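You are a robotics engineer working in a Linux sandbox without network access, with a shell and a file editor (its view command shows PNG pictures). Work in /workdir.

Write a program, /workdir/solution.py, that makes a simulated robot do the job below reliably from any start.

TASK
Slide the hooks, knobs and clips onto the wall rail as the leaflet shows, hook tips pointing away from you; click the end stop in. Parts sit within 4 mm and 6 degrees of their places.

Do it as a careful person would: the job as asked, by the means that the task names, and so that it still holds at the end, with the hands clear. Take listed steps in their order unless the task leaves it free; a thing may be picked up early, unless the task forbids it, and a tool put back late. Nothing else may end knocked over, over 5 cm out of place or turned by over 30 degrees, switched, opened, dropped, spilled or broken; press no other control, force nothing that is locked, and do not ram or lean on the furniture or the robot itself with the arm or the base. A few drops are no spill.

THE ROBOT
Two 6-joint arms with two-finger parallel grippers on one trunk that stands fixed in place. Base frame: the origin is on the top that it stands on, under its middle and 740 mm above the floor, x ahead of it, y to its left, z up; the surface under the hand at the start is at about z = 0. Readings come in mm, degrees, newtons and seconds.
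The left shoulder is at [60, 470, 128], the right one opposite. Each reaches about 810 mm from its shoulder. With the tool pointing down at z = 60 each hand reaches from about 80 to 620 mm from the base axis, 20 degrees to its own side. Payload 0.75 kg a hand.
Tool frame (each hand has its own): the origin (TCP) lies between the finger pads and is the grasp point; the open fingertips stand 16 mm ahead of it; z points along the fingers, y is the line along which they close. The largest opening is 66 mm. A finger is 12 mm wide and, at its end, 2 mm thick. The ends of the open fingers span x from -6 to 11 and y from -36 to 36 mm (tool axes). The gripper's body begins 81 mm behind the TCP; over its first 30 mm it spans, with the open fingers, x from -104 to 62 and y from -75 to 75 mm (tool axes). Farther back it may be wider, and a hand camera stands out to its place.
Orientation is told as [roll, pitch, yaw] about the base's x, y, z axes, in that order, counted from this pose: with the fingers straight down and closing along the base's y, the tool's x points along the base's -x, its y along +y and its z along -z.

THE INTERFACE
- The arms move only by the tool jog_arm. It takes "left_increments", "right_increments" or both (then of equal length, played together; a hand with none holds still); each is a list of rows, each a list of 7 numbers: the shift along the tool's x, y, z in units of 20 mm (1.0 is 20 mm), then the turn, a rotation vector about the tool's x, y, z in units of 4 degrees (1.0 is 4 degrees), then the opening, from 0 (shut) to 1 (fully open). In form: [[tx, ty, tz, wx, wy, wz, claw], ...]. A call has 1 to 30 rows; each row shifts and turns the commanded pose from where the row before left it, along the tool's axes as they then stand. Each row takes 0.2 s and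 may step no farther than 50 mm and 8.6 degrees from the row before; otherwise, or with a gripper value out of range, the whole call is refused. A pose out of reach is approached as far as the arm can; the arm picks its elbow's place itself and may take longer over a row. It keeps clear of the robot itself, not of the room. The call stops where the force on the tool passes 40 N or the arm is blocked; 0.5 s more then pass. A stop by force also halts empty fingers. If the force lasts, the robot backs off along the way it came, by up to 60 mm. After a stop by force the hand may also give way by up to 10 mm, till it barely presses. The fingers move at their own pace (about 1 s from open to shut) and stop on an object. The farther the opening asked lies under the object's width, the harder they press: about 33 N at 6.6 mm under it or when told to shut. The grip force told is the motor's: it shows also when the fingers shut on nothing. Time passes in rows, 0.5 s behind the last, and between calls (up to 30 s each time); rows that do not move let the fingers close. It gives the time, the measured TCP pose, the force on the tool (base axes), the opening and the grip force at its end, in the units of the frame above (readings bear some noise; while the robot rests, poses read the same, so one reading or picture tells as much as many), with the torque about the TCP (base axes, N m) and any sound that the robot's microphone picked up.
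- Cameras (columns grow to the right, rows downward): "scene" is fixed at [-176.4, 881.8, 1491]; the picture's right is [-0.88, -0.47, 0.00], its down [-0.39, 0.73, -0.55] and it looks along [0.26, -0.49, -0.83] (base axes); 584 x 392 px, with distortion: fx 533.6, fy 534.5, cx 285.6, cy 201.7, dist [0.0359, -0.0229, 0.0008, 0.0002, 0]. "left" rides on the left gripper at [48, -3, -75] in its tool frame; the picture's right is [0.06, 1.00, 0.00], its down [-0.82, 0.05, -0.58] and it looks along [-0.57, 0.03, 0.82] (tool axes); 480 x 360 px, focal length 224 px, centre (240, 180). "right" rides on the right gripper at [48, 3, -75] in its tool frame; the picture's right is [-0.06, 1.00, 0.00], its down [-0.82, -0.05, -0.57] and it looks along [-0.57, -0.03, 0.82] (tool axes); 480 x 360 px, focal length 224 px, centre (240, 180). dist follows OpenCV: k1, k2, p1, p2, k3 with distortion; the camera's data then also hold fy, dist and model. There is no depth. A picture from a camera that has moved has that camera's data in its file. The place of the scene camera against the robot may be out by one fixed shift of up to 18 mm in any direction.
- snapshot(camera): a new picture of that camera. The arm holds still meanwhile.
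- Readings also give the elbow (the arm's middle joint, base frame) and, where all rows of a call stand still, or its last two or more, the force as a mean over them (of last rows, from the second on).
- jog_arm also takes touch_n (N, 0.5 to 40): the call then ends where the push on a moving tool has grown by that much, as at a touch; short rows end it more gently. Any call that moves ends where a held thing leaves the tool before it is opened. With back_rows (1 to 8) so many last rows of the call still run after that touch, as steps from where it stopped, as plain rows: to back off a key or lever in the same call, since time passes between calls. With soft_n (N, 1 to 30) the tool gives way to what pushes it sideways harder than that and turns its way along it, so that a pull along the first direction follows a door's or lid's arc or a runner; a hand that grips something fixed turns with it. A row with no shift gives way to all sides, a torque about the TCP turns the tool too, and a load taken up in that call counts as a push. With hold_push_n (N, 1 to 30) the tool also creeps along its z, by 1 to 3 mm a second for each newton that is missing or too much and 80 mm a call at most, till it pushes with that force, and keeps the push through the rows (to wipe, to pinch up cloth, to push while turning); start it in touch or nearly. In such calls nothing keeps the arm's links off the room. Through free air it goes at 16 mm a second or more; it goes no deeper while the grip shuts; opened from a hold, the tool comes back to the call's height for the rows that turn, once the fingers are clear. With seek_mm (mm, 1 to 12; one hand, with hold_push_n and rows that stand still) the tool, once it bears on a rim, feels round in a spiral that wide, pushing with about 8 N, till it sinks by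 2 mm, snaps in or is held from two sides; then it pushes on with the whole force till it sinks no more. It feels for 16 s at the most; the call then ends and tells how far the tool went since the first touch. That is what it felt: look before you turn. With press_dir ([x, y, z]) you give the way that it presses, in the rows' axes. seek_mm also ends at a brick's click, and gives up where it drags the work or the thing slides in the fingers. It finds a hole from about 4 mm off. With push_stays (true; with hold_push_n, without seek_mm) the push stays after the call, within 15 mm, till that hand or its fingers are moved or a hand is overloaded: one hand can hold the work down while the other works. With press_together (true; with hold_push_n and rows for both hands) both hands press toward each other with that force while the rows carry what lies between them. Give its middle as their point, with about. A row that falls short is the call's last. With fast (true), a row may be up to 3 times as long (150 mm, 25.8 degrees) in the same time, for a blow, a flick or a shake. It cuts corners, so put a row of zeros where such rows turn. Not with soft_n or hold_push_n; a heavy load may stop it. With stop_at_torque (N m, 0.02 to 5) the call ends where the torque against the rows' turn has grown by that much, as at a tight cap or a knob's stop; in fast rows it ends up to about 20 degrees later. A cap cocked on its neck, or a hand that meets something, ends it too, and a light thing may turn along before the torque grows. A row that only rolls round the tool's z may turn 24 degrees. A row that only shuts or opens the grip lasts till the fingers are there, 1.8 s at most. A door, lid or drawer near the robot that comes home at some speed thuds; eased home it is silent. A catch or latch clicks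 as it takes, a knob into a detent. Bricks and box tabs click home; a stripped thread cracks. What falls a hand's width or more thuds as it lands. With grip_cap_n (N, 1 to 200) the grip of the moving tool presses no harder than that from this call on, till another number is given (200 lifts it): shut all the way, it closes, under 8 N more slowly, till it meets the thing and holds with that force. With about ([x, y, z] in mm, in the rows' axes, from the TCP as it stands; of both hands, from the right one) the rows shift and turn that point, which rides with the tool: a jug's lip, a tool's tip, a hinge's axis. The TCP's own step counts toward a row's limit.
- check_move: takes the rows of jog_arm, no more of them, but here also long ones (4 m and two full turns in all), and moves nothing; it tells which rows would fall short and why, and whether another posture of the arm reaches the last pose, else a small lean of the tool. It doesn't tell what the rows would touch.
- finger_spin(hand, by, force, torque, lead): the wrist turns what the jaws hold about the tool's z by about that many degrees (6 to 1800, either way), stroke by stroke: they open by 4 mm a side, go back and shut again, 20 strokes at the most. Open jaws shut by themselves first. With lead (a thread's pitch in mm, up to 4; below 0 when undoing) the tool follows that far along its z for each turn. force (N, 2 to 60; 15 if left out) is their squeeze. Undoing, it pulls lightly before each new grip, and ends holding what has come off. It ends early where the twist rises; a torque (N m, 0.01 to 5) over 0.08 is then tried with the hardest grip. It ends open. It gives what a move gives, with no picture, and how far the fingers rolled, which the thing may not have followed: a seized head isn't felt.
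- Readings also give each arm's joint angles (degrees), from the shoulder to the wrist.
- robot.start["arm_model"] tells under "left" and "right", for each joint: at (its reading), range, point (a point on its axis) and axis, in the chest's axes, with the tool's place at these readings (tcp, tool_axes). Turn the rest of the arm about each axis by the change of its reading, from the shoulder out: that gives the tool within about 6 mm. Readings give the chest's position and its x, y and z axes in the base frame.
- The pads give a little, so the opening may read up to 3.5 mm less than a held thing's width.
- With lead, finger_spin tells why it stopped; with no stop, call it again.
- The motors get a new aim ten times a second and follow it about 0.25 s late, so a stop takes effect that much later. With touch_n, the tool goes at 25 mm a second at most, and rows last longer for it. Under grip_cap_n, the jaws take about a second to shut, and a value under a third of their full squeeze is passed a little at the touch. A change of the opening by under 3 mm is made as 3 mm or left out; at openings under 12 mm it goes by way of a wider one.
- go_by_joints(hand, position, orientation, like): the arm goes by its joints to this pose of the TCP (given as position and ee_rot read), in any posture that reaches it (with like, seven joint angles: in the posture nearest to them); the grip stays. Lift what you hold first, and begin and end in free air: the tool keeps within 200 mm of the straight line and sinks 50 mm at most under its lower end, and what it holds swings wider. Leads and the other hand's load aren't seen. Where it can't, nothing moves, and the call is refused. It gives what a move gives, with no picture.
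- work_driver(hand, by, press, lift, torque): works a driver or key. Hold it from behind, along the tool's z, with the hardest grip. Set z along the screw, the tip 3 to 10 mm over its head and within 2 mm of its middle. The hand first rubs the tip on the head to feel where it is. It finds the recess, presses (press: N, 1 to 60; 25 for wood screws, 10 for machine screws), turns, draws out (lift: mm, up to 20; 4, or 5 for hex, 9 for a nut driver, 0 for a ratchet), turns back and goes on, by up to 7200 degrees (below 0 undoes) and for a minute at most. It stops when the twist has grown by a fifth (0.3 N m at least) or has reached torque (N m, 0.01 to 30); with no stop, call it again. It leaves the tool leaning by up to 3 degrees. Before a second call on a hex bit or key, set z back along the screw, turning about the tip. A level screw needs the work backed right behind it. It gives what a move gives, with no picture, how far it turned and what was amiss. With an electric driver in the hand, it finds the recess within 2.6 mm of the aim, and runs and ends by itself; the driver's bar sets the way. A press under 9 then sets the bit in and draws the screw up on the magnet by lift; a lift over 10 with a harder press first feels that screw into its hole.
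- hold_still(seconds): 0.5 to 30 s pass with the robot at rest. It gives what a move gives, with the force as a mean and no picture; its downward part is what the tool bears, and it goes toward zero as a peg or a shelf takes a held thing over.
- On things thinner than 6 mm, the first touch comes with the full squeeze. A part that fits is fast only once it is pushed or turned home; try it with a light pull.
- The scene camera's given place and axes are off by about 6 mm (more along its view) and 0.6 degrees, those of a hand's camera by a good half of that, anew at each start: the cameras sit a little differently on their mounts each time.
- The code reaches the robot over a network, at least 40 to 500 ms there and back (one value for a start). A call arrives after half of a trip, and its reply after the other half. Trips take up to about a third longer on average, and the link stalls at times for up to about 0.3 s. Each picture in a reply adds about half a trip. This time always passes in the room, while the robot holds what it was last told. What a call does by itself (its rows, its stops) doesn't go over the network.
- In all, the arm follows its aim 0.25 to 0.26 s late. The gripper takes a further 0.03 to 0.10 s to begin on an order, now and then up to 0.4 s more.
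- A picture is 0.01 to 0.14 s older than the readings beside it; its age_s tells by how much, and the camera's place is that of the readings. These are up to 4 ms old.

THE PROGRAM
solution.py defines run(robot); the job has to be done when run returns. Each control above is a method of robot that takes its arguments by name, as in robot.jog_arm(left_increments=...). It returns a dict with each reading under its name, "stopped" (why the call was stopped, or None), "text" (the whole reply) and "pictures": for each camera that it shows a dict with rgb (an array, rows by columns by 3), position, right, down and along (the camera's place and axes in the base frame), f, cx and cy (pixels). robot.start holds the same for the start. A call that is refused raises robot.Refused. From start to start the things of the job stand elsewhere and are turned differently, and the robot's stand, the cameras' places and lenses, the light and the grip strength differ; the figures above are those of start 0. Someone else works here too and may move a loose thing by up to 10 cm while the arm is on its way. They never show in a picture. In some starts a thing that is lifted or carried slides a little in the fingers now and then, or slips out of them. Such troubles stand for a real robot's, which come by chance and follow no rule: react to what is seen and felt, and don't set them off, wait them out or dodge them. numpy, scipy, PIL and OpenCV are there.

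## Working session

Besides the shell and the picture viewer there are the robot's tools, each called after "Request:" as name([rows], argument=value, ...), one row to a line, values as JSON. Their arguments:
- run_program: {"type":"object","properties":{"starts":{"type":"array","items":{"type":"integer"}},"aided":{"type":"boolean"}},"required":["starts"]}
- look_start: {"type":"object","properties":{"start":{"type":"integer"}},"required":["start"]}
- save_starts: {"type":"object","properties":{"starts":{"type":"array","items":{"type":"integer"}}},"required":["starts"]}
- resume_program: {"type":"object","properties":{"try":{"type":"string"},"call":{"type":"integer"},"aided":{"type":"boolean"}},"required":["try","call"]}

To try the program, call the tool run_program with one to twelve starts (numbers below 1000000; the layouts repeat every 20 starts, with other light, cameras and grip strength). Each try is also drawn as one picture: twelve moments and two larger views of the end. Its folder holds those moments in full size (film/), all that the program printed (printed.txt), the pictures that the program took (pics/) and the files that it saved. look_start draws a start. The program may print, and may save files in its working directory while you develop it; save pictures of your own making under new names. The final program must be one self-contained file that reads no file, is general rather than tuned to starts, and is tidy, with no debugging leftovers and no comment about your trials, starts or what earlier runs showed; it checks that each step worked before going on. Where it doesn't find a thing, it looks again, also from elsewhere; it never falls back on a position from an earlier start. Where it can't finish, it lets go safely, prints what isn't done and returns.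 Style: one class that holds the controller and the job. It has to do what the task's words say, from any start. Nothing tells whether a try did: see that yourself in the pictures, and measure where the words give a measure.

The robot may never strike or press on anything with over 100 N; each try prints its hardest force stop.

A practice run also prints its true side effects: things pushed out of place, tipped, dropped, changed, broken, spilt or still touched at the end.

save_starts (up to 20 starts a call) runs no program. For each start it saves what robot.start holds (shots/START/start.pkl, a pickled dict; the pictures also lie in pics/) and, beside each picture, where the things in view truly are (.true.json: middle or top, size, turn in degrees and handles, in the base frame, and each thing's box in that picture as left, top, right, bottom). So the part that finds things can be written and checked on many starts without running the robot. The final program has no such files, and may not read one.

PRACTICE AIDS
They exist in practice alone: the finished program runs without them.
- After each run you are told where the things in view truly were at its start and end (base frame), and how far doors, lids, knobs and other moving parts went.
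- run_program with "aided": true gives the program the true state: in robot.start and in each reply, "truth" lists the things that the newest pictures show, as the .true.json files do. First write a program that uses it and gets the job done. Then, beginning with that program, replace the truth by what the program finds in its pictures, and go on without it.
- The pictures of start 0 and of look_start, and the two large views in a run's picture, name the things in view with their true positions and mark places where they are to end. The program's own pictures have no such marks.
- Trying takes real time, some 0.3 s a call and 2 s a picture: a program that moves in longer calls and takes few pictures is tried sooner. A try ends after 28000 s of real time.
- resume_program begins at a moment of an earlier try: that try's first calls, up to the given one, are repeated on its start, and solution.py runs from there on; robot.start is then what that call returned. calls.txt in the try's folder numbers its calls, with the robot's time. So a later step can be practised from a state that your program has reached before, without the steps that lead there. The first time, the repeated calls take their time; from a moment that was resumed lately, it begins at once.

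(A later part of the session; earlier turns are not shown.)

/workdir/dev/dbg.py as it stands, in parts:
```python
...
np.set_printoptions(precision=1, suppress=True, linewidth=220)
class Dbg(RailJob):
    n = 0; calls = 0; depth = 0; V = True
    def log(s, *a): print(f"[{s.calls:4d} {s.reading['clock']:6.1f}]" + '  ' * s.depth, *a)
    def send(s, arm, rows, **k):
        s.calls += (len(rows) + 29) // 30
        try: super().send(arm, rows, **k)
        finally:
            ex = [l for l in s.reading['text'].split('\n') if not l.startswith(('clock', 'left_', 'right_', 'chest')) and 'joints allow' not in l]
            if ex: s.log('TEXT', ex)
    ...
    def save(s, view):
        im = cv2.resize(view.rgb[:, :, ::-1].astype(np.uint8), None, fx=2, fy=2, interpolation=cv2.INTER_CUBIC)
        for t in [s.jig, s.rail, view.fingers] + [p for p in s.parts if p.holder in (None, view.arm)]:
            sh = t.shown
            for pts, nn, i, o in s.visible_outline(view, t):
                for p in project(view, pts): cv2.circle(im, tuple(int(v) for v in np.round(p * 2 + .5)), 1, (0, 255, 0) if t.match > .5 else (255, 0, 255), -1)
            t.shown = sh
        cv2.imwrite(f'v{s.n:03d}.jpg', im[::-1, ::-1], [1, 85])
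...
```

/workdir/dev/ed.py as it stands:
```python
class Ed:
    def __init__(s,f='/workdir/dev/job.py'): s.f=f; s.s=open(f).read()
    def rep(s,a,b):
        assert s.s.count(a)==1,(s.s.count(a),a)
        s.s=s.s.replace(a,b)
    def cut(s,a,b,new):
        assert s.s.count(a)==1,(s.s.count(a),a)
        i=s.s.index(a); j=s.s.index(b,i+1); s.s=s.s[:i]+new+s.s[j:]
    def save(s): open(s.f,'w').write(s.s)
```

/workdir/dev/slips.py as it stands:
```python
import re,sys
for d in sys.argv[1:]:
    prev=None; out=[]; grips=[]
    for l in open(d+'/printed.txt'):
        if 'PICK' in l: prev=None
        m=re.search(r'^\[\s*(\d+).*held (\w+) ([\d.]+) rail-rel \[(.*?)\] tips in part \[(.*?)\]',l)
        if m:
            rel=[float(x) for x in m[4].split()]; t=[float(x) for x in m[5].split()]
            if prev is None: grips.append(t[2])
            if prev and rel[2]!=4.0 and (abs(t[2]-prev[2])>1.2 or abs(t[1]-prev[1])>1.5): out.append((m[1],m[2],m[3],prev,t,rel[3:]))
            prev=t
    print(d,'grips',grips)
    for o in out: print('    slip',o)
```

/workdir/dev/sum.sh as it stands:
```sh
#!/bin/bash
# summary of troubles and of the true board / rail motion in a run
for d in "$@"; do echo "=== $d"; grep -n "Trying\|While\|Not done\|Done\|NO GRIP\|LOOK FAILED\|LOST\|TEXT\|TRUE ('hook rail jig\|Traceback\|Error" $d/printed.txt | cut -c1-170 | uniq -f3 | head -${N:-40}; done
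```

Request:
run_program(starts=[4,5,7,0,3,6], aided=true)

```text
start 4: the program ran to its end; ended at 1257 s after 806 calls; force stops 0; side effects: none; picture: runs/017_start4/film.png
truly, at the start (base frame, mm): broom clip middle [455.0, 320.0, 48.0], turned -90.0 degrees; sliding hook middle [292.0, -170.0, 47.0], turned -90.0 degrees; sliding knob middle [310.0, 395.0, 43.0], turned -90.0 degrees; sliding hook middle [387.0, -245.0, 47.0], turned -90.0 degrees; broom clip middle [310.0, 320.0, 48.0], turned -90.0 degrees; sliding hook middle [387.0, -170.0, 47.0], turned -90.0 degrees; sliding knob middle [290.0, -245.0, 43.0], turned -90.0 degrees; sliding hook middle [457.0, 395.0, 47.0], turned -90.0 degrees; end stop middle [475.0, -207.0, 30.0], turned -90.0 degrees; wall rail middle [375.0, 75.0, 31.0], turned -90.0 degrees; hook rail jig board middle [375.0, 75.0, 17.0], turned -90.0 degrees; hook rail leaflet middle [640.0, 75.0, 133.0], turned -90.0 degrees
truly, at the end (base frame, mm): broom clip middle [373.0, 78.0, 53.0], turned -90.0 degrees; sliding hook middle [376.0, 116.0, 52.0], turned -90.0 degrees; sliding knob middle [374.0, 148.0, 48.0], turned -90.0 degrees; sliding hook middle [375.0, 40.0, 52.0], turned -90.0 degrees; broom clip middle [374.0, 218.0, 53.0], turned -90.0 degrees; sliding hook middle [376.0, 180.0, 52.0], turned -90.0 degrees; sliding knob middle [373.0, 8.0, 48.0], turned -90.0 degrees; sliding hook middle [456.0, 398.0, 47.0], turned -90.0 degrees; end stop middle [474.0, -204.0, 30.0], turned -90.0 degrees; folded yellow t-shirt middle [315.0, -472.0, 31.0], turned -89.0 degrees; folded yellow t-shirt middle [325.0, -468.0, 10.0], turned -91.0 degrees; wall rail middle [373.0, 78.0, 31.0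], turned -90.0 degrees; yellow t-shirt middle [610.0, -466.0, 28.0], its own corners (two of the hem, then the upper outer ends) [[547.0, -448.0, 2.0], [576.0, -535.0, 2.0], [606.0, -562.0, 1.0], [566.0, -384.0, 1.0]], the middle of its top edge [710.0, -487.0, 2.0], 20% lying open; hook rail jig board middle [374.0, 78.0, 17.0], turned -90.0 degrees; hook rail leaflet middle [640.0, 75.0, 133.0], turned -90.0 degrees
[ 6.2  7.2 -0.3] fing 0.94 | hook 0.98/0.81 [ -0.3 132.1   0.3] | knob 0.95/1.00 [ -0.2 100.    0.3]
[ 793 1235.2]     move left [ -0.2 100.   16. ] err [ 0.5 -0.4 -0. ] [0.1 0.2 0.2] F [1.7, -0.5, 1.4] lag [-0.  -0.9  0.4  0.3  0.1 -0.2]
[ 794 1235.2]     LOOK 312 left 0.16s shift [0.2 0.  0.1 0.1 0.  0. ] jig 0.82 rail 0.89/55 [0.3 1.8 0.2] J [ 6.2  7.2 -0.3] fing 0.88 | hook 0.95/0.76 [ -0.3 132.4   0.2] | knob 0.94/1.00 [-0.1 99.7  0.2]
[ 795 1237.6]      nudge [-0.1 99.7 11. ] err [-0.9  1.6 -4.9] [-0.2 -0.9  0.2] F [-1.3, 2.6, -0.1]
[ 796 1239.3]      nudge [-0.1 99.7 11. ] err [ 0.5 -1.3  0.5] [ 0.1 -0.3  0.2] F [-0.5, 0.4, -1.6]
[ 797 1240.8]        TRUE ('sliding knob', 374, 8, 50, -90, 0)
[ 798 1240.8]     LOOK 313 left 0.15s shift [0.1 0.2 0.5 0.  0.1 0.1] jig 0.53 rail 0.51/55 [0.3 1.8 0.2] J [ 6.3  7.2 -0.3] fing 0.00 | hook 0.98/0.71 [ -0.2 133.1   0.2]
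[ 798 1240.8]          held knob 0.57 rail-rel [-0.  96.1  4.   0.  -0.   0. ] tips in part [ 0.7 -0.4 10.8] op 29.0
[ 798 1240.8]   SLIDE left 101.0
[ 799 1243.8]        TRUE ('broom clip', 374, 219, 53, -90, 0)
[ 799 1243.8]        TRUE ('sliding knob', 372, 9, 50, -91, 1)
[ 799 1243.8]     move left [  0.6 103.4  11.8] err [-1.1 -5.1  3.1] [0.3 0.9 0.3] F [7.6, -14.2, -1.7] lag [-0.2 -1.6  1.   0.6 -0.4 -0.4]
[ 800 1243.8]     LOOK 314 left 0.14s shift [-0.1 -0.   0.8 -0.4 -0.1 -0.1] jig 0.68 rail 0.47/62 [0.2 1.8 0.2] J [ 6.3  7.2 -0.3] fing 0.00 | hook 0.86/0.74 [ -0.4 132.9   0.2]
[ 800 1243.8]          held knob 0.59 rail-rel [ 0.  99.2  4.   0.  -0.   0. ] tips in part [-0.4 -2.5 10.1] op 29.0
[ 800 1243.8]     RELEASE left
[ 801 1246.2]          TRUE ('sliding hook', 375, 117, 54, -90, 0)
[ 803 1250.2]     move left [-0.3 98.6 76. ] err [-0.6  0.2 -0.3] [-0.1 -0.1 -0. ] F [-4.1, 4.6, -1.7] lag [-0.2 -1.6  1.   0.5 -0.5 -0.5]
[ 804 1250.2]     LOOK 315 left 0.20s shift [ 0.6  0.4 -2.2  0.5  0.2  0. ] jig 0.69 rail 0.93/41 [0.1 1.8 0.2] J [ 6.3  7.3 -0.3] fing 1.00 | hook 0.89/0.81 [ -0.4 132.5   0.2] | knob 0.98/1.00 [ -0.3 100.    0.2]
Not done, as it went wrong too often. Still to fit: knob, hook, end stop.
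[ 804 1250.2] LET_GO left
[ 804 1250.2] LET_GO right
[ 804 1250.2] PARK left
[ 805 1254.7]   move left [-35.6 459.7 200.7] err [-6.1 -1.8  4.3] [1.4 1.1 0.1] F [2.7, -0.5, 0.5] lag [-0.4  0.7 -0.3 -0.   0.4 -0.6]
[ 805 1254.7] PARK right
[ 806 1256.4]   move right [ -32.3 -280.3  199.2] err [-1.4 -0.8 -3.9] [-0.9  0.4 -0.2] F [-1.6, -0.9, -0.4] lag [ 1.1  0.3 -1.1 -0.5 -0.1  1. ]

start 5: the program ran to its end; ended at 631 s after 429 calls; force stops 0; side effects: rail track was pushed out of place; picture: runs/017_start5/film.png
truly, at the start (base frame, mm): broom clip middle [455.0, 370.0, 48.0], turned -90.0 degrees; sliding hook middle [292.0, -120.0, 47.0], turned -90.0 degrees; sliding knob middle [310.0, 445.0, 43.0], turned -90.0 degrees; sliding hook middle [387.0, -195.0, 47.0], turned -90.0 degrees; broom clip middle [310.0, 370.0, 48.0], turned -90.0 degrees; sliding hook middle [387.0, -120.0, 47.0], turned -90.0 degrees; sliding knob middle [290.0, -195.0, 43.0], turned -90.0 degrees; sliding hook middle [457.0, 445.0, 47.0], turned -90.0 degrees; end stop middle [475.0, -157.0, 30.0], turned -90.0 degrees; wall rail middle [375.0, 125.0, 31.0], turned -90.0 degrees; hook rail jig board middle [375.0, 125.0, 17.0], turned -90.0 degrees; hook rail leaflet middle [640.0, 125.0, 133.0], turned -90.0 degrees
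truly, at the end (base frame, mm): broom clip middle [455.0, 370.0, 48.0], turned -90.0 degrees; sliding hook middle [292.0, -120.0, 47.0], turned -90.0 degrees; sliding knob middle [380.0, 199.0, 68.0], turned -85.0 degrees; sliding hook middle [387.0, -195.0, 47.0], turned -90.0 degrees; broom clip middle [354.0, 442.0, 55.0], turned -84.0 degrees; sliding hook middle [361.0, 401.0, 58.0], turned -84.0 degrees; sliding knob middle [290.0, -195.0, 43.0], turned -90.0 degrees; sliding hook middle [457.0, 445.0, 47.0], turned -90.0 degrees; end stop middle [475.0, -157.0, 30.0], turned -90.0 degrees; wall rail middle [369.0, 303.0, 43.0], turned -84.0 degrees; folded yellow t-shirt middle [315.0, -422.0, 31.0], turned -89.0 degrees; folded yellow t-shirt middle [325.0, -418.0, 10.0], turned -91.0 degrees; hook rail jig board middle [375.0, 125.0, 17.0], turned -90.0 degrees; yellow t-shirt middle [610.0, -416.0, 28.0], its own corners (two of the hem, then the upper outer ends) [[547.0, -398.0, 2.0], [576.0, -485.0, 2.0], [606.0, -512.0, 1.0], [566.0, -334.0, 1.0]], the middle of its top edge [710.0, -437.0, 2.0], 20% lying open; hook rail leaflet middle [640.0, 125.0, 133.0], turned -90.0 degrees
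.6  1.4  0.2] [-1.6  1.1  0.8 -0.3 -0.  -0.2]
Trying again: the rail isn't found
[ 415  606.0] LET_GO left
[ 415  606.0] LET_GO right
[ 415  606.0] FIND_JIG
[ 415  606.0]   PARK left
[ 416  608.1]     move left [-32.8 415.5 200.2] err [-0.7  1.  -2.4] [-0.6 -0.4 -0.3] F [-2.4, 1.1, -1.5] lag [ 0.2 -0.  -0.9 -0.1  0.4 -0.2]
[ 416  608.1]   PARK right
[ 417  611.0]     move right [ -31.6 -324.5  199.2] err [ 0.5 -0.7  0.6] [-0.1 -0.3  0.1] F [2.6, 0.6, 1.9] lag [ 0.8  0.2 -0.5 -0.9  0.2  0.7]
[ 418  614.0]   move right [ -2.1 -44.4 139.5] err [-0.8  2.  -0.3] [ 0.3  0.1 -0.1] F [-3.6, -3.3, -2.5] lag [ 0.1  0.1 -0.5 -0.3  0.4  0.2]
[ 419  614.0]   register right False jig 0.15 [372.4 -45.8  20.4  -0.1  -0.1  -0.1] [ 0.8  0.1 -0.1 -2.6  1.4  0.2] [-1.6  1.1  0.8 -0.3 -0.  -0.2]
[ 420  616.9]   move right [  -2.  -144.4  169.4] err [-1.4  0.3 -1.4] [-0.2 -0.1  0.2] F [3.2, 1.9, 1.6] lag [ 0.2  0.3 -1.  -0.7  0.6  0.1]
[ 421  616.9]   register right False jig 0.07 [372.4 -45.8  20.4  -0.1  -0.1  -0.1] [ 0.8  0.1 -0.1 -2.6  1.4  0.2] [-1.6  1.1  0.8 -0.3 -0.  -0.2]
[ 422  620.1]   move right [-32.2  15.5 169.6] err [ 0.  -0.5  1. ] [0.4 0.1 0.1] F [-3.0, -6.0, -2.9] lag [ 0.3  0.5 -0.9 -0.2  0.5  0.2]
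[ 423  620.1]   register right False jig 0.07 [372.4 -45.8  20.4  -0.1  -0.1  -0.1] [ 0.8  0.1 -0.1 -2.6  1.4  0.2] [-1.6  1.1  0.8 -0.3 -0.  -0.2]
[ 424  623.1]   move right [-82.  -94.6 209.5] err [-0.   1.3  0.4] [ 0.3  0.1 -0.2] F [3.0, 3.7, 2.2] lag [ 0.1  0.1 -0.5 -0.2  0.4  0.3]
[ 425  623.1]   register right False jig 0.19 [372.4 -45.8  20.4  -0.1  -0.1  -0.1] [ 0.8  0.1 -0.1 -2.6  1.4  0.2] [-1.6  1.1  0.8 -0.3 -0.  -0.2]
[ 426  626.1]   move right [ 68.  -94.3 169.4] err [-0.1 -0.9  0.1] [-0.5  0.   0.2] F [-4.1, -3.5, -2.9] lag [ 0.5  0.  -0.3 -0.8 -0.2  0.3]
[ 427  626.1]   register right False jig 0.02 [372.4 -45.8  20.4  -0.1  -0.1  -0.1] [ 0.8  0.1 -0.1 -2.6  1.4  0.2] [-1.6  1.1  0.8 -0.3 -0.  -0.2]
Trying again: the rail isn't found
[ 427  626.1] LET_GO left
[ 427  626.1] LET_GO right
Not done, as it went wrong too often. Still to fit: hook, clip, hook, knob, hook, end stop.
[ 427  626.1] LET_GO left
[ 427  626.1] LET_GO right
[ 427  626.1] PARK left
[ 428  628.3]   move left [-32.8 415.5 200.2] err [ 0.7 -1.   2.3] [0.4 0.3 0.1] F [0.6, 0.1, -0.6] lag [ 0.2  0.1 -0.6 -0.2  0.4 -0.1]
[ 428  628.3] PARK right
[ 429  631.1]   move right [ -31.6 -324.5  199.2] err [-0.1 -3.5  1.5] [-0.1 -0.2 -0.2] F [3.1, 0.7, 1.0] lag [ 1.2  0.4 -0.6 -0.8 -0.   1.3]

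start 7: the program ran to its end; ended at 948 s after 784 calls; force stops 0; side effects: none; picture: runs/017_start7/film.png
truly, at the start (base frame, mm): broom clip middle [455.0, 320.0, 48.0], turned -90.0 degrees; sliding hook middle [292.0, -170.0, 47.0], turned -90.0 degrees; sliding knob middle [310.0, 395.0, 43.0], turned -90.0 degrees; sliding hook middle [387.0, -245.0, 47.0], turned -90.0 degrees; broom clip middle [310.0, 320.0, 48.0], turned -90.0 degrees; sliding hook middle [387.0, -170.0, 47.0], turned -90.0 degrees; sliding knob middle [290.0, -245.0, 43.0], turned -90.0 degrees; sliding hook middle [457.0, 395.0, 47.0], turned -90.0 degrees; end stop middle [475.0, -207.0, 30.0], turned -90.0 degrees; wall rail middle [375.0, 75.0, 31.0], turned -90.0 degrees; hook rail jig board middle [375.0, 75.0, 17.0], turned -90.0 degrees; hook rail leaflet middle [640.0, 75.0, 133.0], turned -90.0 degrees
truly, at the end (base frame, mm): broom clip middle [375.0, 78.0, 53.0], turned -90.0 degrees; sliding hook middle [377.0, 116.0, 52.0], turned -90.0 degrees; sliding knob middle [375.0, 148.0, 48.0], turned -90.0 degrees; sliding hook middle [377.0, 39.0, 52.0], turned -90.0 degrees; broom clip middle [375.0, 218.0, 53.0], turned -90.0 degrees; sliding hook middle [377.0, 180.0, 52.0], turned -90.0 degrees; sliding knob middle [291.0, -243.0, 43.0], turned -90.0 degrees; sliding hook middle [458.0, 397.0, 47.0], turned -90.0 degrees; end stop middle [476.0, -205.0, 30.0], turned -90.0 degrees; folded yellow t-shirt middle [315.0, -472.0, 31.0], turned -89.0 degrees; folded yellow t-shirt middle [325.0, -468.0, 10.0], turned -91.0 degrees; wall rail middle [375.0, 78.0, 31.0], turned -90.0 degrees; yellow t-shirt middle [610.0, -466.0, 28.0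], its own corners (two of the hem, then the upper outer ends) [[547.0, -448.0, 2.0], [576.0, -535.0, 2.0], [606.0, -562.0, 1.0], [566.0, -384.0, 1.0]], the middle of its top edge [710.0, -487.0, 2.0], 20% lying open; hook rail jig board middle [375.0, 77.0, 17.0], turned -90.0 degrees; hook rail leaflet middle [640.0, 75.0, 133.0], turned -90.0 degrees
[ 0.2  1.5 -3. ] [-0.4 -0.3  0. ] F [-1.7, 2.3, 0.3]
[ 768  927.3]      nudge [  0.4 131.5  16. ] err [-1.  -2.2  0.6] [ 0.   0.1 -0.1] F [0.0, -0.3, -1.0]
[ 769  928.7]      nudge [  0.4 131.5  16. ] err [ 1.3 -0.6  1.5] [ 0.   0.2 -0.1] F [2.7, -3.4, -0.6]
[ 770  930.1]      nudge [  0.4 131.5  16. ] err [0.7 0.4 0.1] [-0.1  0.1  0. ] F [3.4, -4.6, 0.2]
[ 771  930.1]     LOOK 301 left 0.13s shift [-0.2  0.3  0.2 -0.  -0.  -0. ] jig 0.70 rail 0.96/56 [0.9 1.7 0.2] J [-1.2 -3.1 -0. ] fing 0.87 | hook 0.82/1.00 [  0.4 131.7   0.2] | clip 0.84/0.72 [  0.3 170.3   0.2]
[ 772  931.8]      nudge [  0.4 131.7  11. ] err [-0.8  1.1 -1.8] [-0.5 -0.5  0. ] F [-0.3, 1.1, -0.5]
[ 773  933.2]      nudge [  0.4 131.7  11. ] err [ 0.8 -1.   1.8] [0.2 0.3 0. ] F [4.2, -6.0, 0.4]
[ 774  934.7]      nudge [  0.4 131.7  11. ] err [-0.3 -0.   0.6] [ 0.2  0.3 -0. ] F [3.4, -5.2, -0.5]
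[ 776  935.9]     LOOK 302 left 0.12s shift [ 0.  -0.2 -0.3 -0.   0.  -0. ] jig 0.84 rail 0.97/58 [0.9 1.7 0.2] J [-1.2 -3.  -0. ] fing 0.00 | clip 0.71/0.75 [  0.3 170.3   0.2]
[ 776  935.9]          held hook 0.53 rail-rel [ -0.  129.7   4.   -0.    0.    0. ] tips in part [-0.3  0.1  8.3] op 29.1
[ 776  935.9]   SLIDE left 133.0
[ 777  937.8]     move left [  0.1 135.8   9.3] err [-0.9 -4.   2.8] [0.2 0.7 0.5] F [4.2, -9.0, -0.5] lag [-0.1 -1.1  0.5  0.5 -0.4 -0.2]
[ 778  937.8]     LOOK 303 left 0.12s shift [-0.1 -0.8 -0.3 -0.1 -0.  -0.3] jig 0.78 rail 0.98/57 [0.9 1.7 0.2] J [-1.3 -3.  -0. ] fing 0.00 | clip 0.76/0.78 [  0.2 170.7   0.2]
[ 778  937.8]          held hook 0.50 rail-rel [  0.  130.3   4.    0.    0.   -0. ] tips in part [-0.4 -0.2  8.4] op 29.1
[ 778  937.8]     RELEASE left
[ 781  942.9]     move left [ -0.6 131.8  76. ] err [-0.5  1.   1.1] [-0.2 -0.2  0.2] F [-0.1, 1.2, -2.0] lag [-0.  -1.   0.5  0.5 -0.8 -0. ]
[ 782  942.9]     LOOK 304 left 0.19s shift [ 0.2 -0.1 -1.3  0.   0.2  0. ] jig 0.72 rail 1.00/39 [0.9 1.7 0.3] J [-1.4 -2.9 -0.1] fing 1.00 | hook 0.71/1.00 [  0.3 131.7   0.3] | clip 0.83/0.91 [  0.2 170.2   0.3]
Not done, as it went wrong too often. Still to fit: hook, knob, hook, end stop.
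[ 782  942.9] LET_GO left
[ 782  942.9] LET_GO right
[ 782  942.9] PARK left
[ 783  946.8]   move left [-34.4 462.7 201. ] err [-2.7 -3.2  6.1] [1.2 0.7 0. ] F [2.9, -0.8, 1.9] lag [-0.7  0.1  0.3  0.3 -0.4 -0.7]
[ 783  946.8] PARK right
[ 784  948.2]   move right [ -33.6 -277.3  200.4] err [-2.3 -0.4 -2.4] [-0.7  0.6  0. ] F [0.6, 1.2, 1.4] lag [ 0.6 -0.1 -0.1 -0.7 -0.1  0.7]

start 0: the program ran to its end; ended at 902 s after 672 calls; force stops 0; side effects: none; picture: runs/017_start0/film.png
truly, at the start (base frame, mm): broom clip middle [455.0, 320.0, 48.0], turned -90.0 degrees; sliding hook middle [292.0, -170.0, 47.0], turned -90.0 degrees; sliding knob middle [310.0, 395.0, 43.0], turned -90.0 degrees; sliding hook middle [387.0, -245.0, 47.0], turned -90.0 degrees; broom clip middle [310.0, 320.0, 48.0], turned -90.0 degrees; sliding hook middle [387.0, -170.0, 47.0], turned -90.0 degrees; sliding knob middle [290.0, -245.0, 43.0], turned -90.0 degrees; sliding hook middle [457.0, 395.0, 47.0], turned -90.0 degrees; end stop middle [475.0, -207.0, 30.0], turned -90.0 degrees; wall rail middle [375.0, 75.0, 31.0], turned -90.0 degrees; hook rail jig board middle [375.0, 75.0, 17.0], turned -90.0 degrees; hook rail leaflet middle [648.0, 68.0, 133.0], turned -90.0 degrees
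truly, at the end (base frame, mm): broom clip middle [375.0, 76.0, 53.0], turned -90.0 degrees; sliding hook middle [377.0, 114.0, 52.0], turned -90.0 degrees; sliding knob middle [375.0, 146.0, 48.0], turned -90.0 degrees; sliding hook middle [378.0, 38.0, 52.0], turned -90.0 degrees; broom clip middle [375.0, 216.0, 53.0], turned -90.0 degrees; sliding hook middle [377.0, 178.0, 52.0], turned -90.0 degrees; sliding knob middle [376.0, 6.0, 48.0], turned -90.0 degrees; sliding hook middle [378.0, -26.0, 52.0], turned -90.0 degrees; end stop middle [376.0, -68.0, 31.0], turned -91.0 degrees; folded yellow t-shirt middle [315.0, -472.0, 31.0], turned -89.0 degrees; folded yellow t-shirt middle [325.0, -468.0, 10.0], turned -91.0 degrees; wall rail middle [375.0, 76.0, 31.0], turned -90.0 degrees; yellow t-shirt middle [610.0, -466.0, 28.0], its own corners (two of the hem, then the upper outer ends) [[547.0, -448.0, 2.0], [576.0, -535.0, 2.0], [606.0, -562.0, 1.0], [566.0, -383.0, 1.0]], the middle of its top edge [710.0, -487.0, 2.0], 20% lying open; hook rail jig board middle [375.0, 75.0, 17.0], turned -90.0 degrees
 -91, 1)
[ 658  875.5]     move right [ -0.4  25.7 -11. ] err [ 0.6  0.4 13.2] [ 0.6 -0.6 -0.2] F [-1.5, -4.7, 13.9] lag [ 0.1 -0.4  0.1 -0.2 -0.2 -0.2]
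[ 658  875.5]   RELEASE right
[ 659  877.0]        TRUE ('sliding hook', 378, 38, 54, -90, 1)
[ 659  877.0]        TRUE ('sliding knob', 376, 6, 50, -90, 1)
[ 661  880.5]   move right [ 1.1 27.  76. ] err [ 0.3 -0.  -1.4] [ 0.3  0.1 -0.1] F [-0.4, -0.1, -1.3] lag [-0.  -0.4 -0.2  0.1  0.2 -0.2]
[ 662  880.5]   LOOK 253 right 0.24s shift [ 0.4  0.2 -0.2  0.2  0.   1. ] jig 0.52 rail 0.84/19 [-0.6  0.5 -0. ] J [-8.2 15.8  0.2] fing 0.99 | hook 0.99/0.98 [-0.5 68.1 -0. ] | stop 0.78/1.00 [-0.9 26.2 -0.6]
[ 662  880.5] INSPECT
[ 662  880.5]   PARK right
[ 663  884.3]     move right [ -40.1 -278.5  197.9] err [-1.3 -2.   3.6] [ 0.9 -0.8  0.2] F [2.7, 1.7, -0.2] lag [ 0.7  0.9 -0.6 -0.7  0.4  0.3]
[ 664  887.4]   move left [  0. 190. 100.] err [-2.3  2.3  2. ] [-0.  -0.1  0.2] F [-3.4, 3.4, -0.1] lag [ 0.1 -0.3 -0.2  0.1 -0.5  0. ]
[ 665  887.4]   LOOK 254 left 0.18s shift [ 0.4 -1.2 -0.2 -0.1 -0.   0.2] jig 0.57 rail 0.00/0 [-0.6  0.5 -0. ] J [-8.2 15.8  0.2] fing 1.00 | hook 1.00/0.82 [ -0.5 208.   -0. ] | clip 0.94/0.87 [ -0.5 169.7  -0. ] | knob 0.93/0.83 [ -0.4 240.7  -0. ]
[ 665  887.4]   PARK left
[ 666  890.9]     move left [-37.2 461.5 199.2] err [-0.1 -0.1  3.1] [0.8 0.6 0.1] F [2.9, -1.5, -0.2] lag [ 0.3 -0.2  0.3 -0.2 -0.1  0.2]
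[ 667  894.3]   move right [  0.  60. 100.] err [-2.9 -0.   0.5] [ 0.2  0.3 -0.3] F [-3.7, -5.1, -1.5] lag [-0.3  0.3 -0.8  0.2  0.2 -0.2]
[ 668  894.3]   LOOK 255 right 0.20s shift [ 0.4 -0.1  0.3  0.1  0.   0.1] jig 0.69 rail 0.00/0 [-0.6  0.5 -0. ] J [-8.1 15.9  0.2] fing 0.97 | knob 0.98/0.83 [-0.5 99.9 -0. ] | hook 0.99/1.00 [-0.5 67.8 -0. ] | stop 0.78/0.46 [-1.  26.4 -0.4]
[ 669  896.7]   move right [  0.   0. 100.] err [-0.1 -0.5  0.2] [ 0.2 -0.1  0.1] F [2.9, 3.2, 0.1] lag [-0.1  0.4 -0.9  0.1  0.5 -0.3]
[ 670  896.7]   LOOK 256 right 0.23s shift [-0.1 -0.3  0.3  0.   0.1 -0. ] jig 0.58 rail 0.79/19 [-0.8  0.6 -0. ] J [-8.1 16.1  0.3] fing 0.97 | stop 0.78/1.00 [-0.9 27.  -0.6]
Done: all parts are on the rail and the end stop has clicked in.
[ 670  896.7] PARK left
[ 671  898.6]   move left [-37.1 461.2 199.2] err [-0.4 -0.5 -3.1] [-0.7 -0.3  0. ] F [-1.6, 1.3, -1.0] lag [ 0.1 -0.7  0.2 -0.2 -0.2  0.1]
[ 671  898.6] PARK right
[ 672  901.7]   move right [ -40.3 -278.8  197.8] err [ 0.6 -1.   1.4] [ 0.6 -1.   0.1] F [2.0, 2.0, 0.2] lag [ 0.8  0.5 -0.6 -0.8  0.7  0.5]

start 3: the program ran to its end; ended at 2281 s after 1725 calls; force stops 0; side effects: none; picture: runs/017_start3/film.png
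truly, at the start (base frame, mm): broom clip middle [455.0, 270.0, 48.0], turned -90.0 degrees; sliding hook middle [292.0, -220.0, 47.0], turned -90.0 degrees; sliding knob middle [310.0, 345.0, 43.0], turned -90.0 degrees; sliding hook middle [387.0, -295.0, 47.0], turned -90.0 degrees; broom clip middle [310.0, 270.0, 48.0], turned -90.0 degrees; sliding hook middle [387.0, -220.0, 47.0], turned -90.0 degrees; sliding knob middle [290.0, -295.0, 43.0], turned -90.0 degrees; sliding hook middle [457.0, 345.0, 47.0], turned -90.0 degrees; end stop middle [475.0, -257.0, 30.0], turned -90.0 degrees; wall rail middle [375.0, 25.0, 31.0], turned -90.0 degrees; hook rail jig board middle [375.0, 25.0, 17.0], turned -90.0 degrees; hook rail leaflet middle [640.0, 25.0, 133.0], turned -90.0 degrees
truly, at the end (base frame, mm): broom clip middle [378.0, 35.0, 53.0], turned -90.0 degrees; sliding hook middle [379.0, -295.0, 36.0], turned -63.0 degrees; sliding knob middle [379.0, -35.0, 48.0], turned -90.0 degrees; sliding hook middle [380.0, 137.0, 52.0], turned -90.0 degrees; broom clip middle [377.0, 175.0, 53.0], turned -90.0 degrees; sliding hook middle [381.0, -3.0, 52.0], turned -89.0 degrees; sliding knob middle [377.0, 105.0, 48.0], turned -90.0 degrees; sliding hook middle [380.0, 73.0, 52.0], turned -90.0 degrees; end stop middle [479.0, -247.0, 30.0], turned -90.0 degrees; folded yellow t-shirt middle [315.0, -522.0, 31.0], turned -89.0 degrees; folded yellow t-shirt middle [325.0, -518.0, 10.0], turned -91.0 degrees; yellow t-shirt middle [610.0, -516.0, 28.0], its own corners (two of the hem, then the upper outer ends) [[547.0, -498.0, 2.0], [576.0, -585.0, 2.0], [606.0, -612.0, 1.0], [566.0, -433.0, 1.0]], the middle of its top edge [710.0, -537.0, 2.0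], 20% lying open; wall rail middle [378.0, 35.0, 31.0], turned -90.0 degrees; hook rail jig board middle [378.0, 35.0, 17.0], turned -90.0 degrees
] err [ 0.7 -3.5  4.5] [ 0.8  0.  -0. ] F [2.4, 0.7, 0.6] lag [ 1.3  1.  -0.6 -0.7 -0.1  1.3]
[1712 2261.5]     LOOK 756 right 0.22s shift [-0.6  0.3  0.1  0.  -0.  -0. ] jig 0.61 rail 0.30/69 [1.  0.4 0.2] J [ 0.5 -7.3 -0.4] fing 0.91
[1713 2263.9]     move right [ -85. -100.  180.] err [ 0.8  1.  -0.3] [ 0.5  0.3 -0. ] F [-1.7, -0.9, -1.4] lag [ 0.4  0.5 -0.7 -0.2  0.4  0.5]
[1714 2263.9]     LOOK 757 right 0.09s shift [-0.   0.4  0.1  0.  -0.1  0. ] jig 0.67 rail 0.46/70 [1.2 0.5 0.2] J [ 0.5 -7.3 -0.4] fing 1.00
[1714 2263.9]   SURVEY left  180
[1714 2263.9]     PARK right
[1715 2266.1]       move right [ -41.3 -230.2  200.6] err [ 0.2 -4.  -0.7] [-0.3 -0.   0.1] F [-2.4, -0.2, -2.4] lag [ 1.4  0.5 -0.9 -0.6  0.2  1.4]
[1716 2268.9]     move left [-85. 180. 180.] err [ 3.   0.7 -0.2] [ 0.3 -0.1 -0.2] F [-1.9, 4.0, -2.5] lag [ 0.1 -1.3  1.6  0.  -0.7  0.1]
[1717 2268.9]     LOOK 758 left 0.15s shift [ 0.1 -0.1 -0.1  0.2 -0.  -0. ] jig 0.92 rail 1.00/1 [1.2 0.5 0.2] J [ 0.5 -7.3 -0.4] fing 0.98
[1718 2271.4]     move left [ 35. 180. 180.] err [ 2.8 -2.3  6.1] [0.5 0.5 0.1] F [0.4, 0.5, 1.7] lag [-0.  -6.9 13.9 -0.4 -6.7 -0.7]
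[1719 2271.4]     LOOK 759 left 0.17s shift [ 1.5 -2.1  0.4 -0.1 -0.1 -0.1] jig 0.62 rail 1.00/1 [1.2 0.5 0.2] J [ 0.3 -7.1 -0.4] fing 0.78 | clip 1.00/1.00 [  0.5 170.6   0.2] | hook 0.97/0.94 [  0.3 208.6   0.2]
[1720 2274.7]     move left [ 35. 340. 180.] err [-2.3  1.7 -4.4] [-0.2 -0.2  0. ] F [4.6, -3.0, 1.6] lag [-0.1 -1.3  1.2 -0.2 -0.6 -0. ]
[1721 2274.7]     LOOK 760 left 0.12s shift [-1.6  1.3  1.3 -0.2 -0.1 -0. ] jig 0.75 rail 1.00/12 [1.2 0.4 0.2] J [ 0.3 -7.2 -0.4] fing 0.82 | clip 1.00/1.00 [ -0.2 310.5   0.2]
[1722 2276.9]     move left [-85. 340. 180.] err [-3.6  3.8 -0.8] [ 0.3 -0.1 -0. ] F [1.6, -2.2, 1.7] lag [-0.3 -0.5  0.7  0.  -0.6 -0.2]
[1723 2276.9]     LOOK 761 left 0.11s shift [ 0.2  0.7 -0.4  0.1 -0.  -0. ] jig 0.82 rail 1.00/17 [1.2 0.4 0.3] J [ 0.3 -7.2 -0.4] fing 0.92
Trying again: no hook is found within reach
[1723 2276.9] LET_GO left
[1723 2276.9] LET_GO right
Not done, as it went wrong too often. Still to fit: hook, end stop.
[1723 2276.9] LET_GO left
[1723 2276.9] LET_GO right
[1723 2276.9] PARK left
[1724 2279.4]   move left [-46.1 509.7 199.7] err [-3.2  0.4 -3.6] [0.2 0.6 0. ] F [1.8, -1.1, 1.2] lag [ 0.1 -0.5  0.5 -0.7 -0.   0.2]
[1724 2279.4] PARK right
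[1725 2280.8]   move right [ -41.1 -230.3  200.8] err [2.4 0.8 0.4] [ 0.4 -0.3  0.1] F [-2.2, -0.2, -0.1] lag [ 1.5  0.3 -0.7 -0.8  0.6  1.4]

start 6: the program ran to its end; ended at 1373 s after 858 calls; force stops 0; side effects: none; picture: runs/017_start6/film.png
truly, at the start (base frame, mm): broom clip middle [455.0, 270.0, 48.0], turned -90.0 degrees; sliding hook middle [292.0, -220.0, 47.0], turned -90.0 degrees; sliding knob middle [310.0, 345.0, 43.0], turned -90.0 degrees; sliding hook middle [387.0, -295.0, 47.0], turned -90.0 degrees; broom clip middle [310.0, 270.0, 48.0], turned -90.0 degrees; sliding hook middle [387.0, -220.0, 47.0], turned -90.0 degrees; sliding knob middle [290.0, -295.0, 43.0], turned -90.0 degrees; sliding hook middle [457.0, 345.0, 47.0], turned -90.0 degrees; end stop middle [475.0, -257.0, 30.0], turned -90.0 degrees; wall rail middle [375.0, 25.0, 31.0], turned -90.0 degrees; hook rail jig board middle [375.0, 25.0, 17.0], turned -90.0 degrees; hook rail leaflet middle [640.0, 25.0, 133.0], turned -90.0 degrees
truly, at the end (base frame, mm): broom clip middle [375.0, 27.0, 53.0], turned -90.0 degrees; sliding hook middle [377.0, 65.0, 52.0], turned -90.0 degrees; sliding knob middle [375.0, 97.0, 48.0], turned -90.0 degrees; sliding hook middle [377.0, -11.0, 52.0], turned -90.0 degrees; broom clip middle [374.0, 167.0, 53.0], turned -90.0 degrees; sliding hook middle [377.0, 129.0, 52.0], turned -90.0 degrees; sliding knob middle [375.0, -43.0, 48.0], turned -90.0 degrees; sliding hook middle [378.0, -76.0, 52.0], turned -90.0 degrees; end stop middle [376.0, -117.0, 31.0], turned -90.0 degrees; folded yellow t-shirt middle [315.0, -522.0, 31.0], turned -89.0 degrees; folded yellow t-shirt middle [325.0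, -518.0, 10.0], turned -91.0 degrees; yellow t-shirt middle [610.0, -516.0, 28.0], its own corners (two of the hem, then the upper outer ends) [[547.0, -498.0, 2.0], [576.0, -585.0, 2.0], [606.0, -612.0, 1.0], [566.0, -434.0, 1.0]], the middle of its top edge [710.0, -537.0, 2.0], 20% lying open; wall rail middle [375.0, 27.0, 31.0], turned -90.0 degrees; hook rail jig board middle [375.0, 26.0, 17.0], turned -90.0 degrees
0.1 -0.5  0.2 -0.2 -0.2 -0.1]
[ 844 1342.9]     TEXT ['heard: snap']
[ 844 1342.9]        TRUE ('end stop', 376, -117, 31, -90, 1)
[ 844 1342.9]     move right [ 0.8 26.4 -2.3] err [ 0.4 -0.5  7. ] [ 0.5 -0.3 -0.2] F [-2.3, -2.9, 17.9] lag [ 0.1 -0.5  0.2 -0.2 -0.2 -0.1]
[ 844 1342.9]   RELEASE right
[ 847 1348.7]   move right [ 1.7 25.4 76. ] err [-0.3 -1.3 -1.9] [-0.   0.4 -0.2] F [-0.2, -0.6, -2.1] lag [ 0.1 -0.5 -0.1  0.  -0.2  0. ]
[ 848 1348.7]   LOOK 330 right 0.22s shift [ 0.1  0.2 -1.1  0.3  0.1  0.1] jig 0.73 rail 0.76/17 [ 0.8  0.6 -0. ] J [ -2.2 -37.1  -0.3] fing 1.00 | hook 1.00/0.96 [ 0.8 68.6 -0. ] | stop 0.85/1.00 [ 1.1 25.4  0.7]
[ 848 1348.7] INSPECT
[ 848 1348.7]   PARK right
[ 849 1352.9]     move right [ -28.6 -226.2  199. ] err [-0.5  1.6  1.2] [ 0.1 -0.4  0.2] F [2.3, 1.6, 0.5] lag [ 0.  -0.2 -0.  -0.5 -0.1 -0.2]
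[ 850 1356.4]   move left [  0. 190. 100.] err [ 1.2  1.5 -2.5] [ 0.3 -0.3  0.2] F [-2.9, 4.5, -1.0] lag [ 0.1 -0.2 -1.2  0.1  0.8  0.3]
[ 851 1356.4]   LOOK 331 left 0.29s shift [ 0.3  0.2 -0.4  0.2  0.1  0. ] jig 0.74 rail 1.00/1 [0.8 0.6 0. ] J [ -2.2 -37.   -0.3] fing 1.00 | hook 1.00/0.77 [  0.6 208.6   0. ] | knob 1.00/0.75 [  0.6 240.7   0. ] | clip 0.95/0.95 [  0.6 170.2   0. ]
[ 851 1356.4]   PARK left
[ 852 1360.8]     move left [-32.9 513.7 201.2] err [-1.5  1.3  5.4] [ 0.5  0.7 -0.1] F [2.9, -0.6, 1.5] lag [ 0.6  0.6 -0.5 -0.7  0.1  0.6]
[ 853 1364.2]   move right [  0.  60. 100.] err [ 2.3 -0.7 -0.4] [ 0.3  0.2 -0.2] F [-3.2, -3.9, -0.3] lag [ 0.2 -0.5  0.1  0.1 -0.1  0.3]
[ 854 1364.2]   LOOK 332 right 0.21s shift [ 0.5  0.4 -0.2  0.1  0.   0.1] jig 0.79 rail 0.00/0 [0.8 0.6 0. ] J [ -2.2 -36.7  -0.3] fing 1.00 | knob 0.96/0.81 [  0.7 100.2   0. ] | hook 0.93/1.00 [ 0.7 67.7  0. ] | stop 0.78/0.54 [ 1.2 24.8  1. ]
[ 855 1366.9]   move right [  0.   0. 100.] err [ 0.4 -0.1  0.5] [-0.1 -0.3 -0.1] F [3.2, 2.6, 0.5] lag [ 0.4 -0.4 -0.  -0.4  0.   0.7]
[ 856 1366.9]   LOOK 333 right 0.22s shift [ 0.2  0.6  0.3  0.1  0.1 -0.1] jig 0.75 rail 1.00/16 [0.7 0.7 0. ] J [ -2.1 -36.4  -0.3] fing 1.00 | stop 0.72/1.00 [ 1.  24.7  0.8]
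Done: all parts are on the rail and the end stop has clicked in.
[ 856 1366.9] PARK left
[ 857 1369.5]   move left [-32.9 513.1 201.2] err [ 0.7  0.  -3.7] [-0.6 -0.  -0. ] F [-0.8, -0.7, 1.7] lag [ 0.7  0.  -0.6 -0.9  0.2  0.8]
[ 857 1369.5] PARK right
[ 858 1372.6]   move right [ -28.8 -226.9  199. ] err [ 1.5 -1.6  1.1] [ 0.3 -0.4 -0. ] F [0.1, 0.4, -1.8] lag [ 0.7 -0.2 -0.  -0.5  0.2  0.8]
```

```bash
cd /workdir; python - <<'E'
import sys; sys.path.insert(0,'dev')
from ed import Ed
e=Ed('/workdir/dev/dbg.py')
e.rep('''class Dbg(RailJob):''','''import builtins
def _log(*a):
    with open('log.txt', 'a') as f: builtins.print(*a, file=f)
def print(*a):
    _log(*a); builtins.print(*a)
class Dbg(RailJob):''')
e.rep('''def log(s, *a): print(f''','''def log(s, *a): _log(f''')
e.save()
E
sed -i 's#\$d/printed.txt#$( [ -f $d/log.txt ] \&\& echo $d/log.txt || echo $d/printed.txt)#' dev/sum.sh; sed -i "s#open(d+'/printed.txt')#open(d+('/log.txt' if os.path.exists(d+'/log.txt') else '/printed.txt'))#; s#import re,sys#import re,sys,os#" dev/slips.py
N=22 dev/sum.sh runs/017_start{4,5,7,0,3,6}; for s in 4 7 0 6; do echo $s; grep "PICK\|SLIDE" runs/017_start$s/printed.txt | awk '{printf "%s ", $(NF-2) substr($(NF-1),1,1) $NF} END {print ""}' | sed 's/PICK/P/g; s/SLIDE/S/g; s/\.0//g'; done
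```

```text
=== runs/017_start4
13:[   1    3.9]        TRUE ('hook rail jig board', 375, 75, 17, -90, 0)
308:[ 181  298.0]        TRUE ('hook rail jig board', 374, 77, 17, -90, 0)
1181:Not done, as it went wrong too often. Still to fit: knob, hook, end stop.
=== runs/017_start5
13:[   1    3.8]        TRUE ('hook rail jig board', 375, 125, 17, -90, 0)
500:[ 271  365.8]     LOOK FAILED 107 0.0 65
501:Trying again: the rail isn't where it was
519:Trying again: the rail isn't found
738:Not done, as it went wrong too often. Still to fit: hook, clip, hook, knob, hook, end stop.
=== runs/017_start7
13:[   1    4.0]        TRUE ('hook rail jig board', 375, 75, 17, -90, 0)
217:[ 128  171.8]          LOST hook [ 10.5 -75.4  -0.1   0.    0.1  -0.1] 0.00/1.00
219:Trying again: the hook isn't where it was
531:[ 319  408.5]        TRUE ('hook rail jig board', 376, 77, 17, -90, 0)
1150:Not done, as it went wrong too often. Still to fit: hook, knob, hook, end stop.
=== runs/017_start0
13:[   1    3.8]        TRUE ('hook rail jig board', 375, 75, 17, -90, 0)
992:[ 626  834.1]          LOST stop [ 100.1 -113.1   -0.    -0.1    0.1    0.1] 0.00/1.00
994:Trying again: the stop isn't where it was
1045:[ 658  875.5]     TEXT ['heard: snap']
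1064:Done: all parts are on the rail and the end stop has clicked in.
=== runs/017_start3
13:[   1    4.8]        TRUE ('hook rail jig board', 375, 25, 17, -90, 0)
209:[ 119  156.0]          LOST hook [ 10.1 -75.6  -0.1   0.    0.1  -0.1] 0.00/1.00
211:Trying again: the hook isn't where it was
419:[ 242  298.6]        TRUE ('hook rail jig board', 378, 34, 17, -90, 0)
785:[ 471  579.1]          LOST hook [-84.4 -74.6  -0.1   0.   -0.   -0.5] 0.25/0.88
789:Trying again: the fingers don't get down beside the hook
840:[ 501  620.2]          LOST hook [-40.3 -94.4   0.    0.   -0.1 -31. ] 0.43/1.00
976:[ 573  709.9]     TEXT ['heard: thud']
1139:[ 703  889.6]          LOST knob [-100.4  148.8   -0.1    0.1    0.     0.5] 0.28/1.00
1144:Trying again: no knob is found within reach
1215:[ 762  971.1]          LOST knob [-101.2  149.3   -0.     0.     0.     0.9] 0.08/1.00
1220:Trying again: no knob is found within reach
1430:Trying again: no hook is found within reach
1636:[1087 1410.6]     LOOK FAILED 470 0.29411764705882354 68
1637:Trying again: the rail isn't where it was
1740:Trying again: no hook is found within reach
2168:[1511 1989.7]     LOOK FAILED 664 0.29850746268656714 67
2169:Trying again: the rail isn't where it was
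2272:Trying again: no hook is found within reach
2330:[1640 2164.8]     LOOK FAILED 723 0.29850746268656714 67
2331:Trying again: the rail isn't where it was
2434:Trying again: no hook is found within reach
=== runs/017_start6
13:[   1    4.9]        TRUE ('hook rail jig board', 375, 25, 17, -90, 0)
633:[ 407  655.2]          LOST clip [ 80.7 415.7  -0.4  -0.    0.1  -0.2] 0.00/1.00
634:Trying again: the clip isn't where it was
1009:[ 671 1064.4]          LOST stop [ 100.4 -112.4   -0.1   -0.2    0.1    0.3] 0.48/0.47
1265:[ 844 1342.9]     TEXT ['heard: snap']
1282:Done: all parts are on the rail and the end stop has clicked in.
4
Plclip Prclip Sr311 Plclip Sl311 Prhook Sr273 Plhook Sl273 Plhook Sl273 Plknob Prknob Sr241 Plknob Sl241 Prhook Sr209 Plhook Sl209 Plclip Prclip Sr171 Plclip Sl171 Prhook Sr133 Plhook Sl133 Plhook Sl133 Plhook Sl133 Prknob Sr101 Plknob Sl101 Plknob Sl101 Plknob Sl101 Plknob Sl101 Plknob Sl101 Plknob Sl101 Plknob Sl101 Plknob Sl101 Plknob Sl101 Plknob Sl101 Plknob Sl101 Plknob Sl101 Plknob Sl101 
7
Plclip Prclip Sr311 Plclip Sl311 Prhook Prhook Sr273 Plhook Sl273 Plhook Sl273 Plknob Prknob Sr241 Plknob Sl241 Prhook Sr209 Plhook Sl209 Plhook Sl209 Plhook Sl209 Plhook Sl209 Plclip Prclip Sr171 Plclip Sl171 Prhook Sr133 Plhook Sl133 Plhook Sl133 Plhook Sl133 Plhook Sl133 Plhook Sl133 Plhook Sl133 Plhook Sl133 Plhook Sl133 Plhook Sl133 Plhook Sl133 Plhook Sl133 Plhook Sl133 Plhook Sl133 
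0
Plclip Prclip Sr311 Plclip Sl311 Plclip Sl311 Prhook Sr273 Plhook Sl273 Plknob Prknob Sr241 Plknob Sl241 Prhook Sr209 Plhook Sl209 Plclip Prclip Sr171 Plclip Sl171 Prhook Sr133 Plhook Sl133 Plhook Sl133 Prknob Sr101 Plhook Prhook Sr69 Prstop Prstop 
6
Plclip Prclip Sr311 Plclip Sl311 Plclip Sl311 Prhook Sr273 Plhook Sl273 Plknob Prknob Sr241 Plknob Sl241 Prhook Sr209 Plhook Sl209 Plhook Sl209 Plhook Sl209 Plhook Sl209 Plclip Plclip Prclip Sr171 Prhook Sr133 Plhook Sl133 Plhook Sl133 Plhook Sl133 Plhook Sl133 Plhook Sl133 Plhook Sl133 Plhook Sl133 Prknob Sr101 Plknob Sl101 Plknob Sl101 Plhook Prhook Sr69 Prstop 
```

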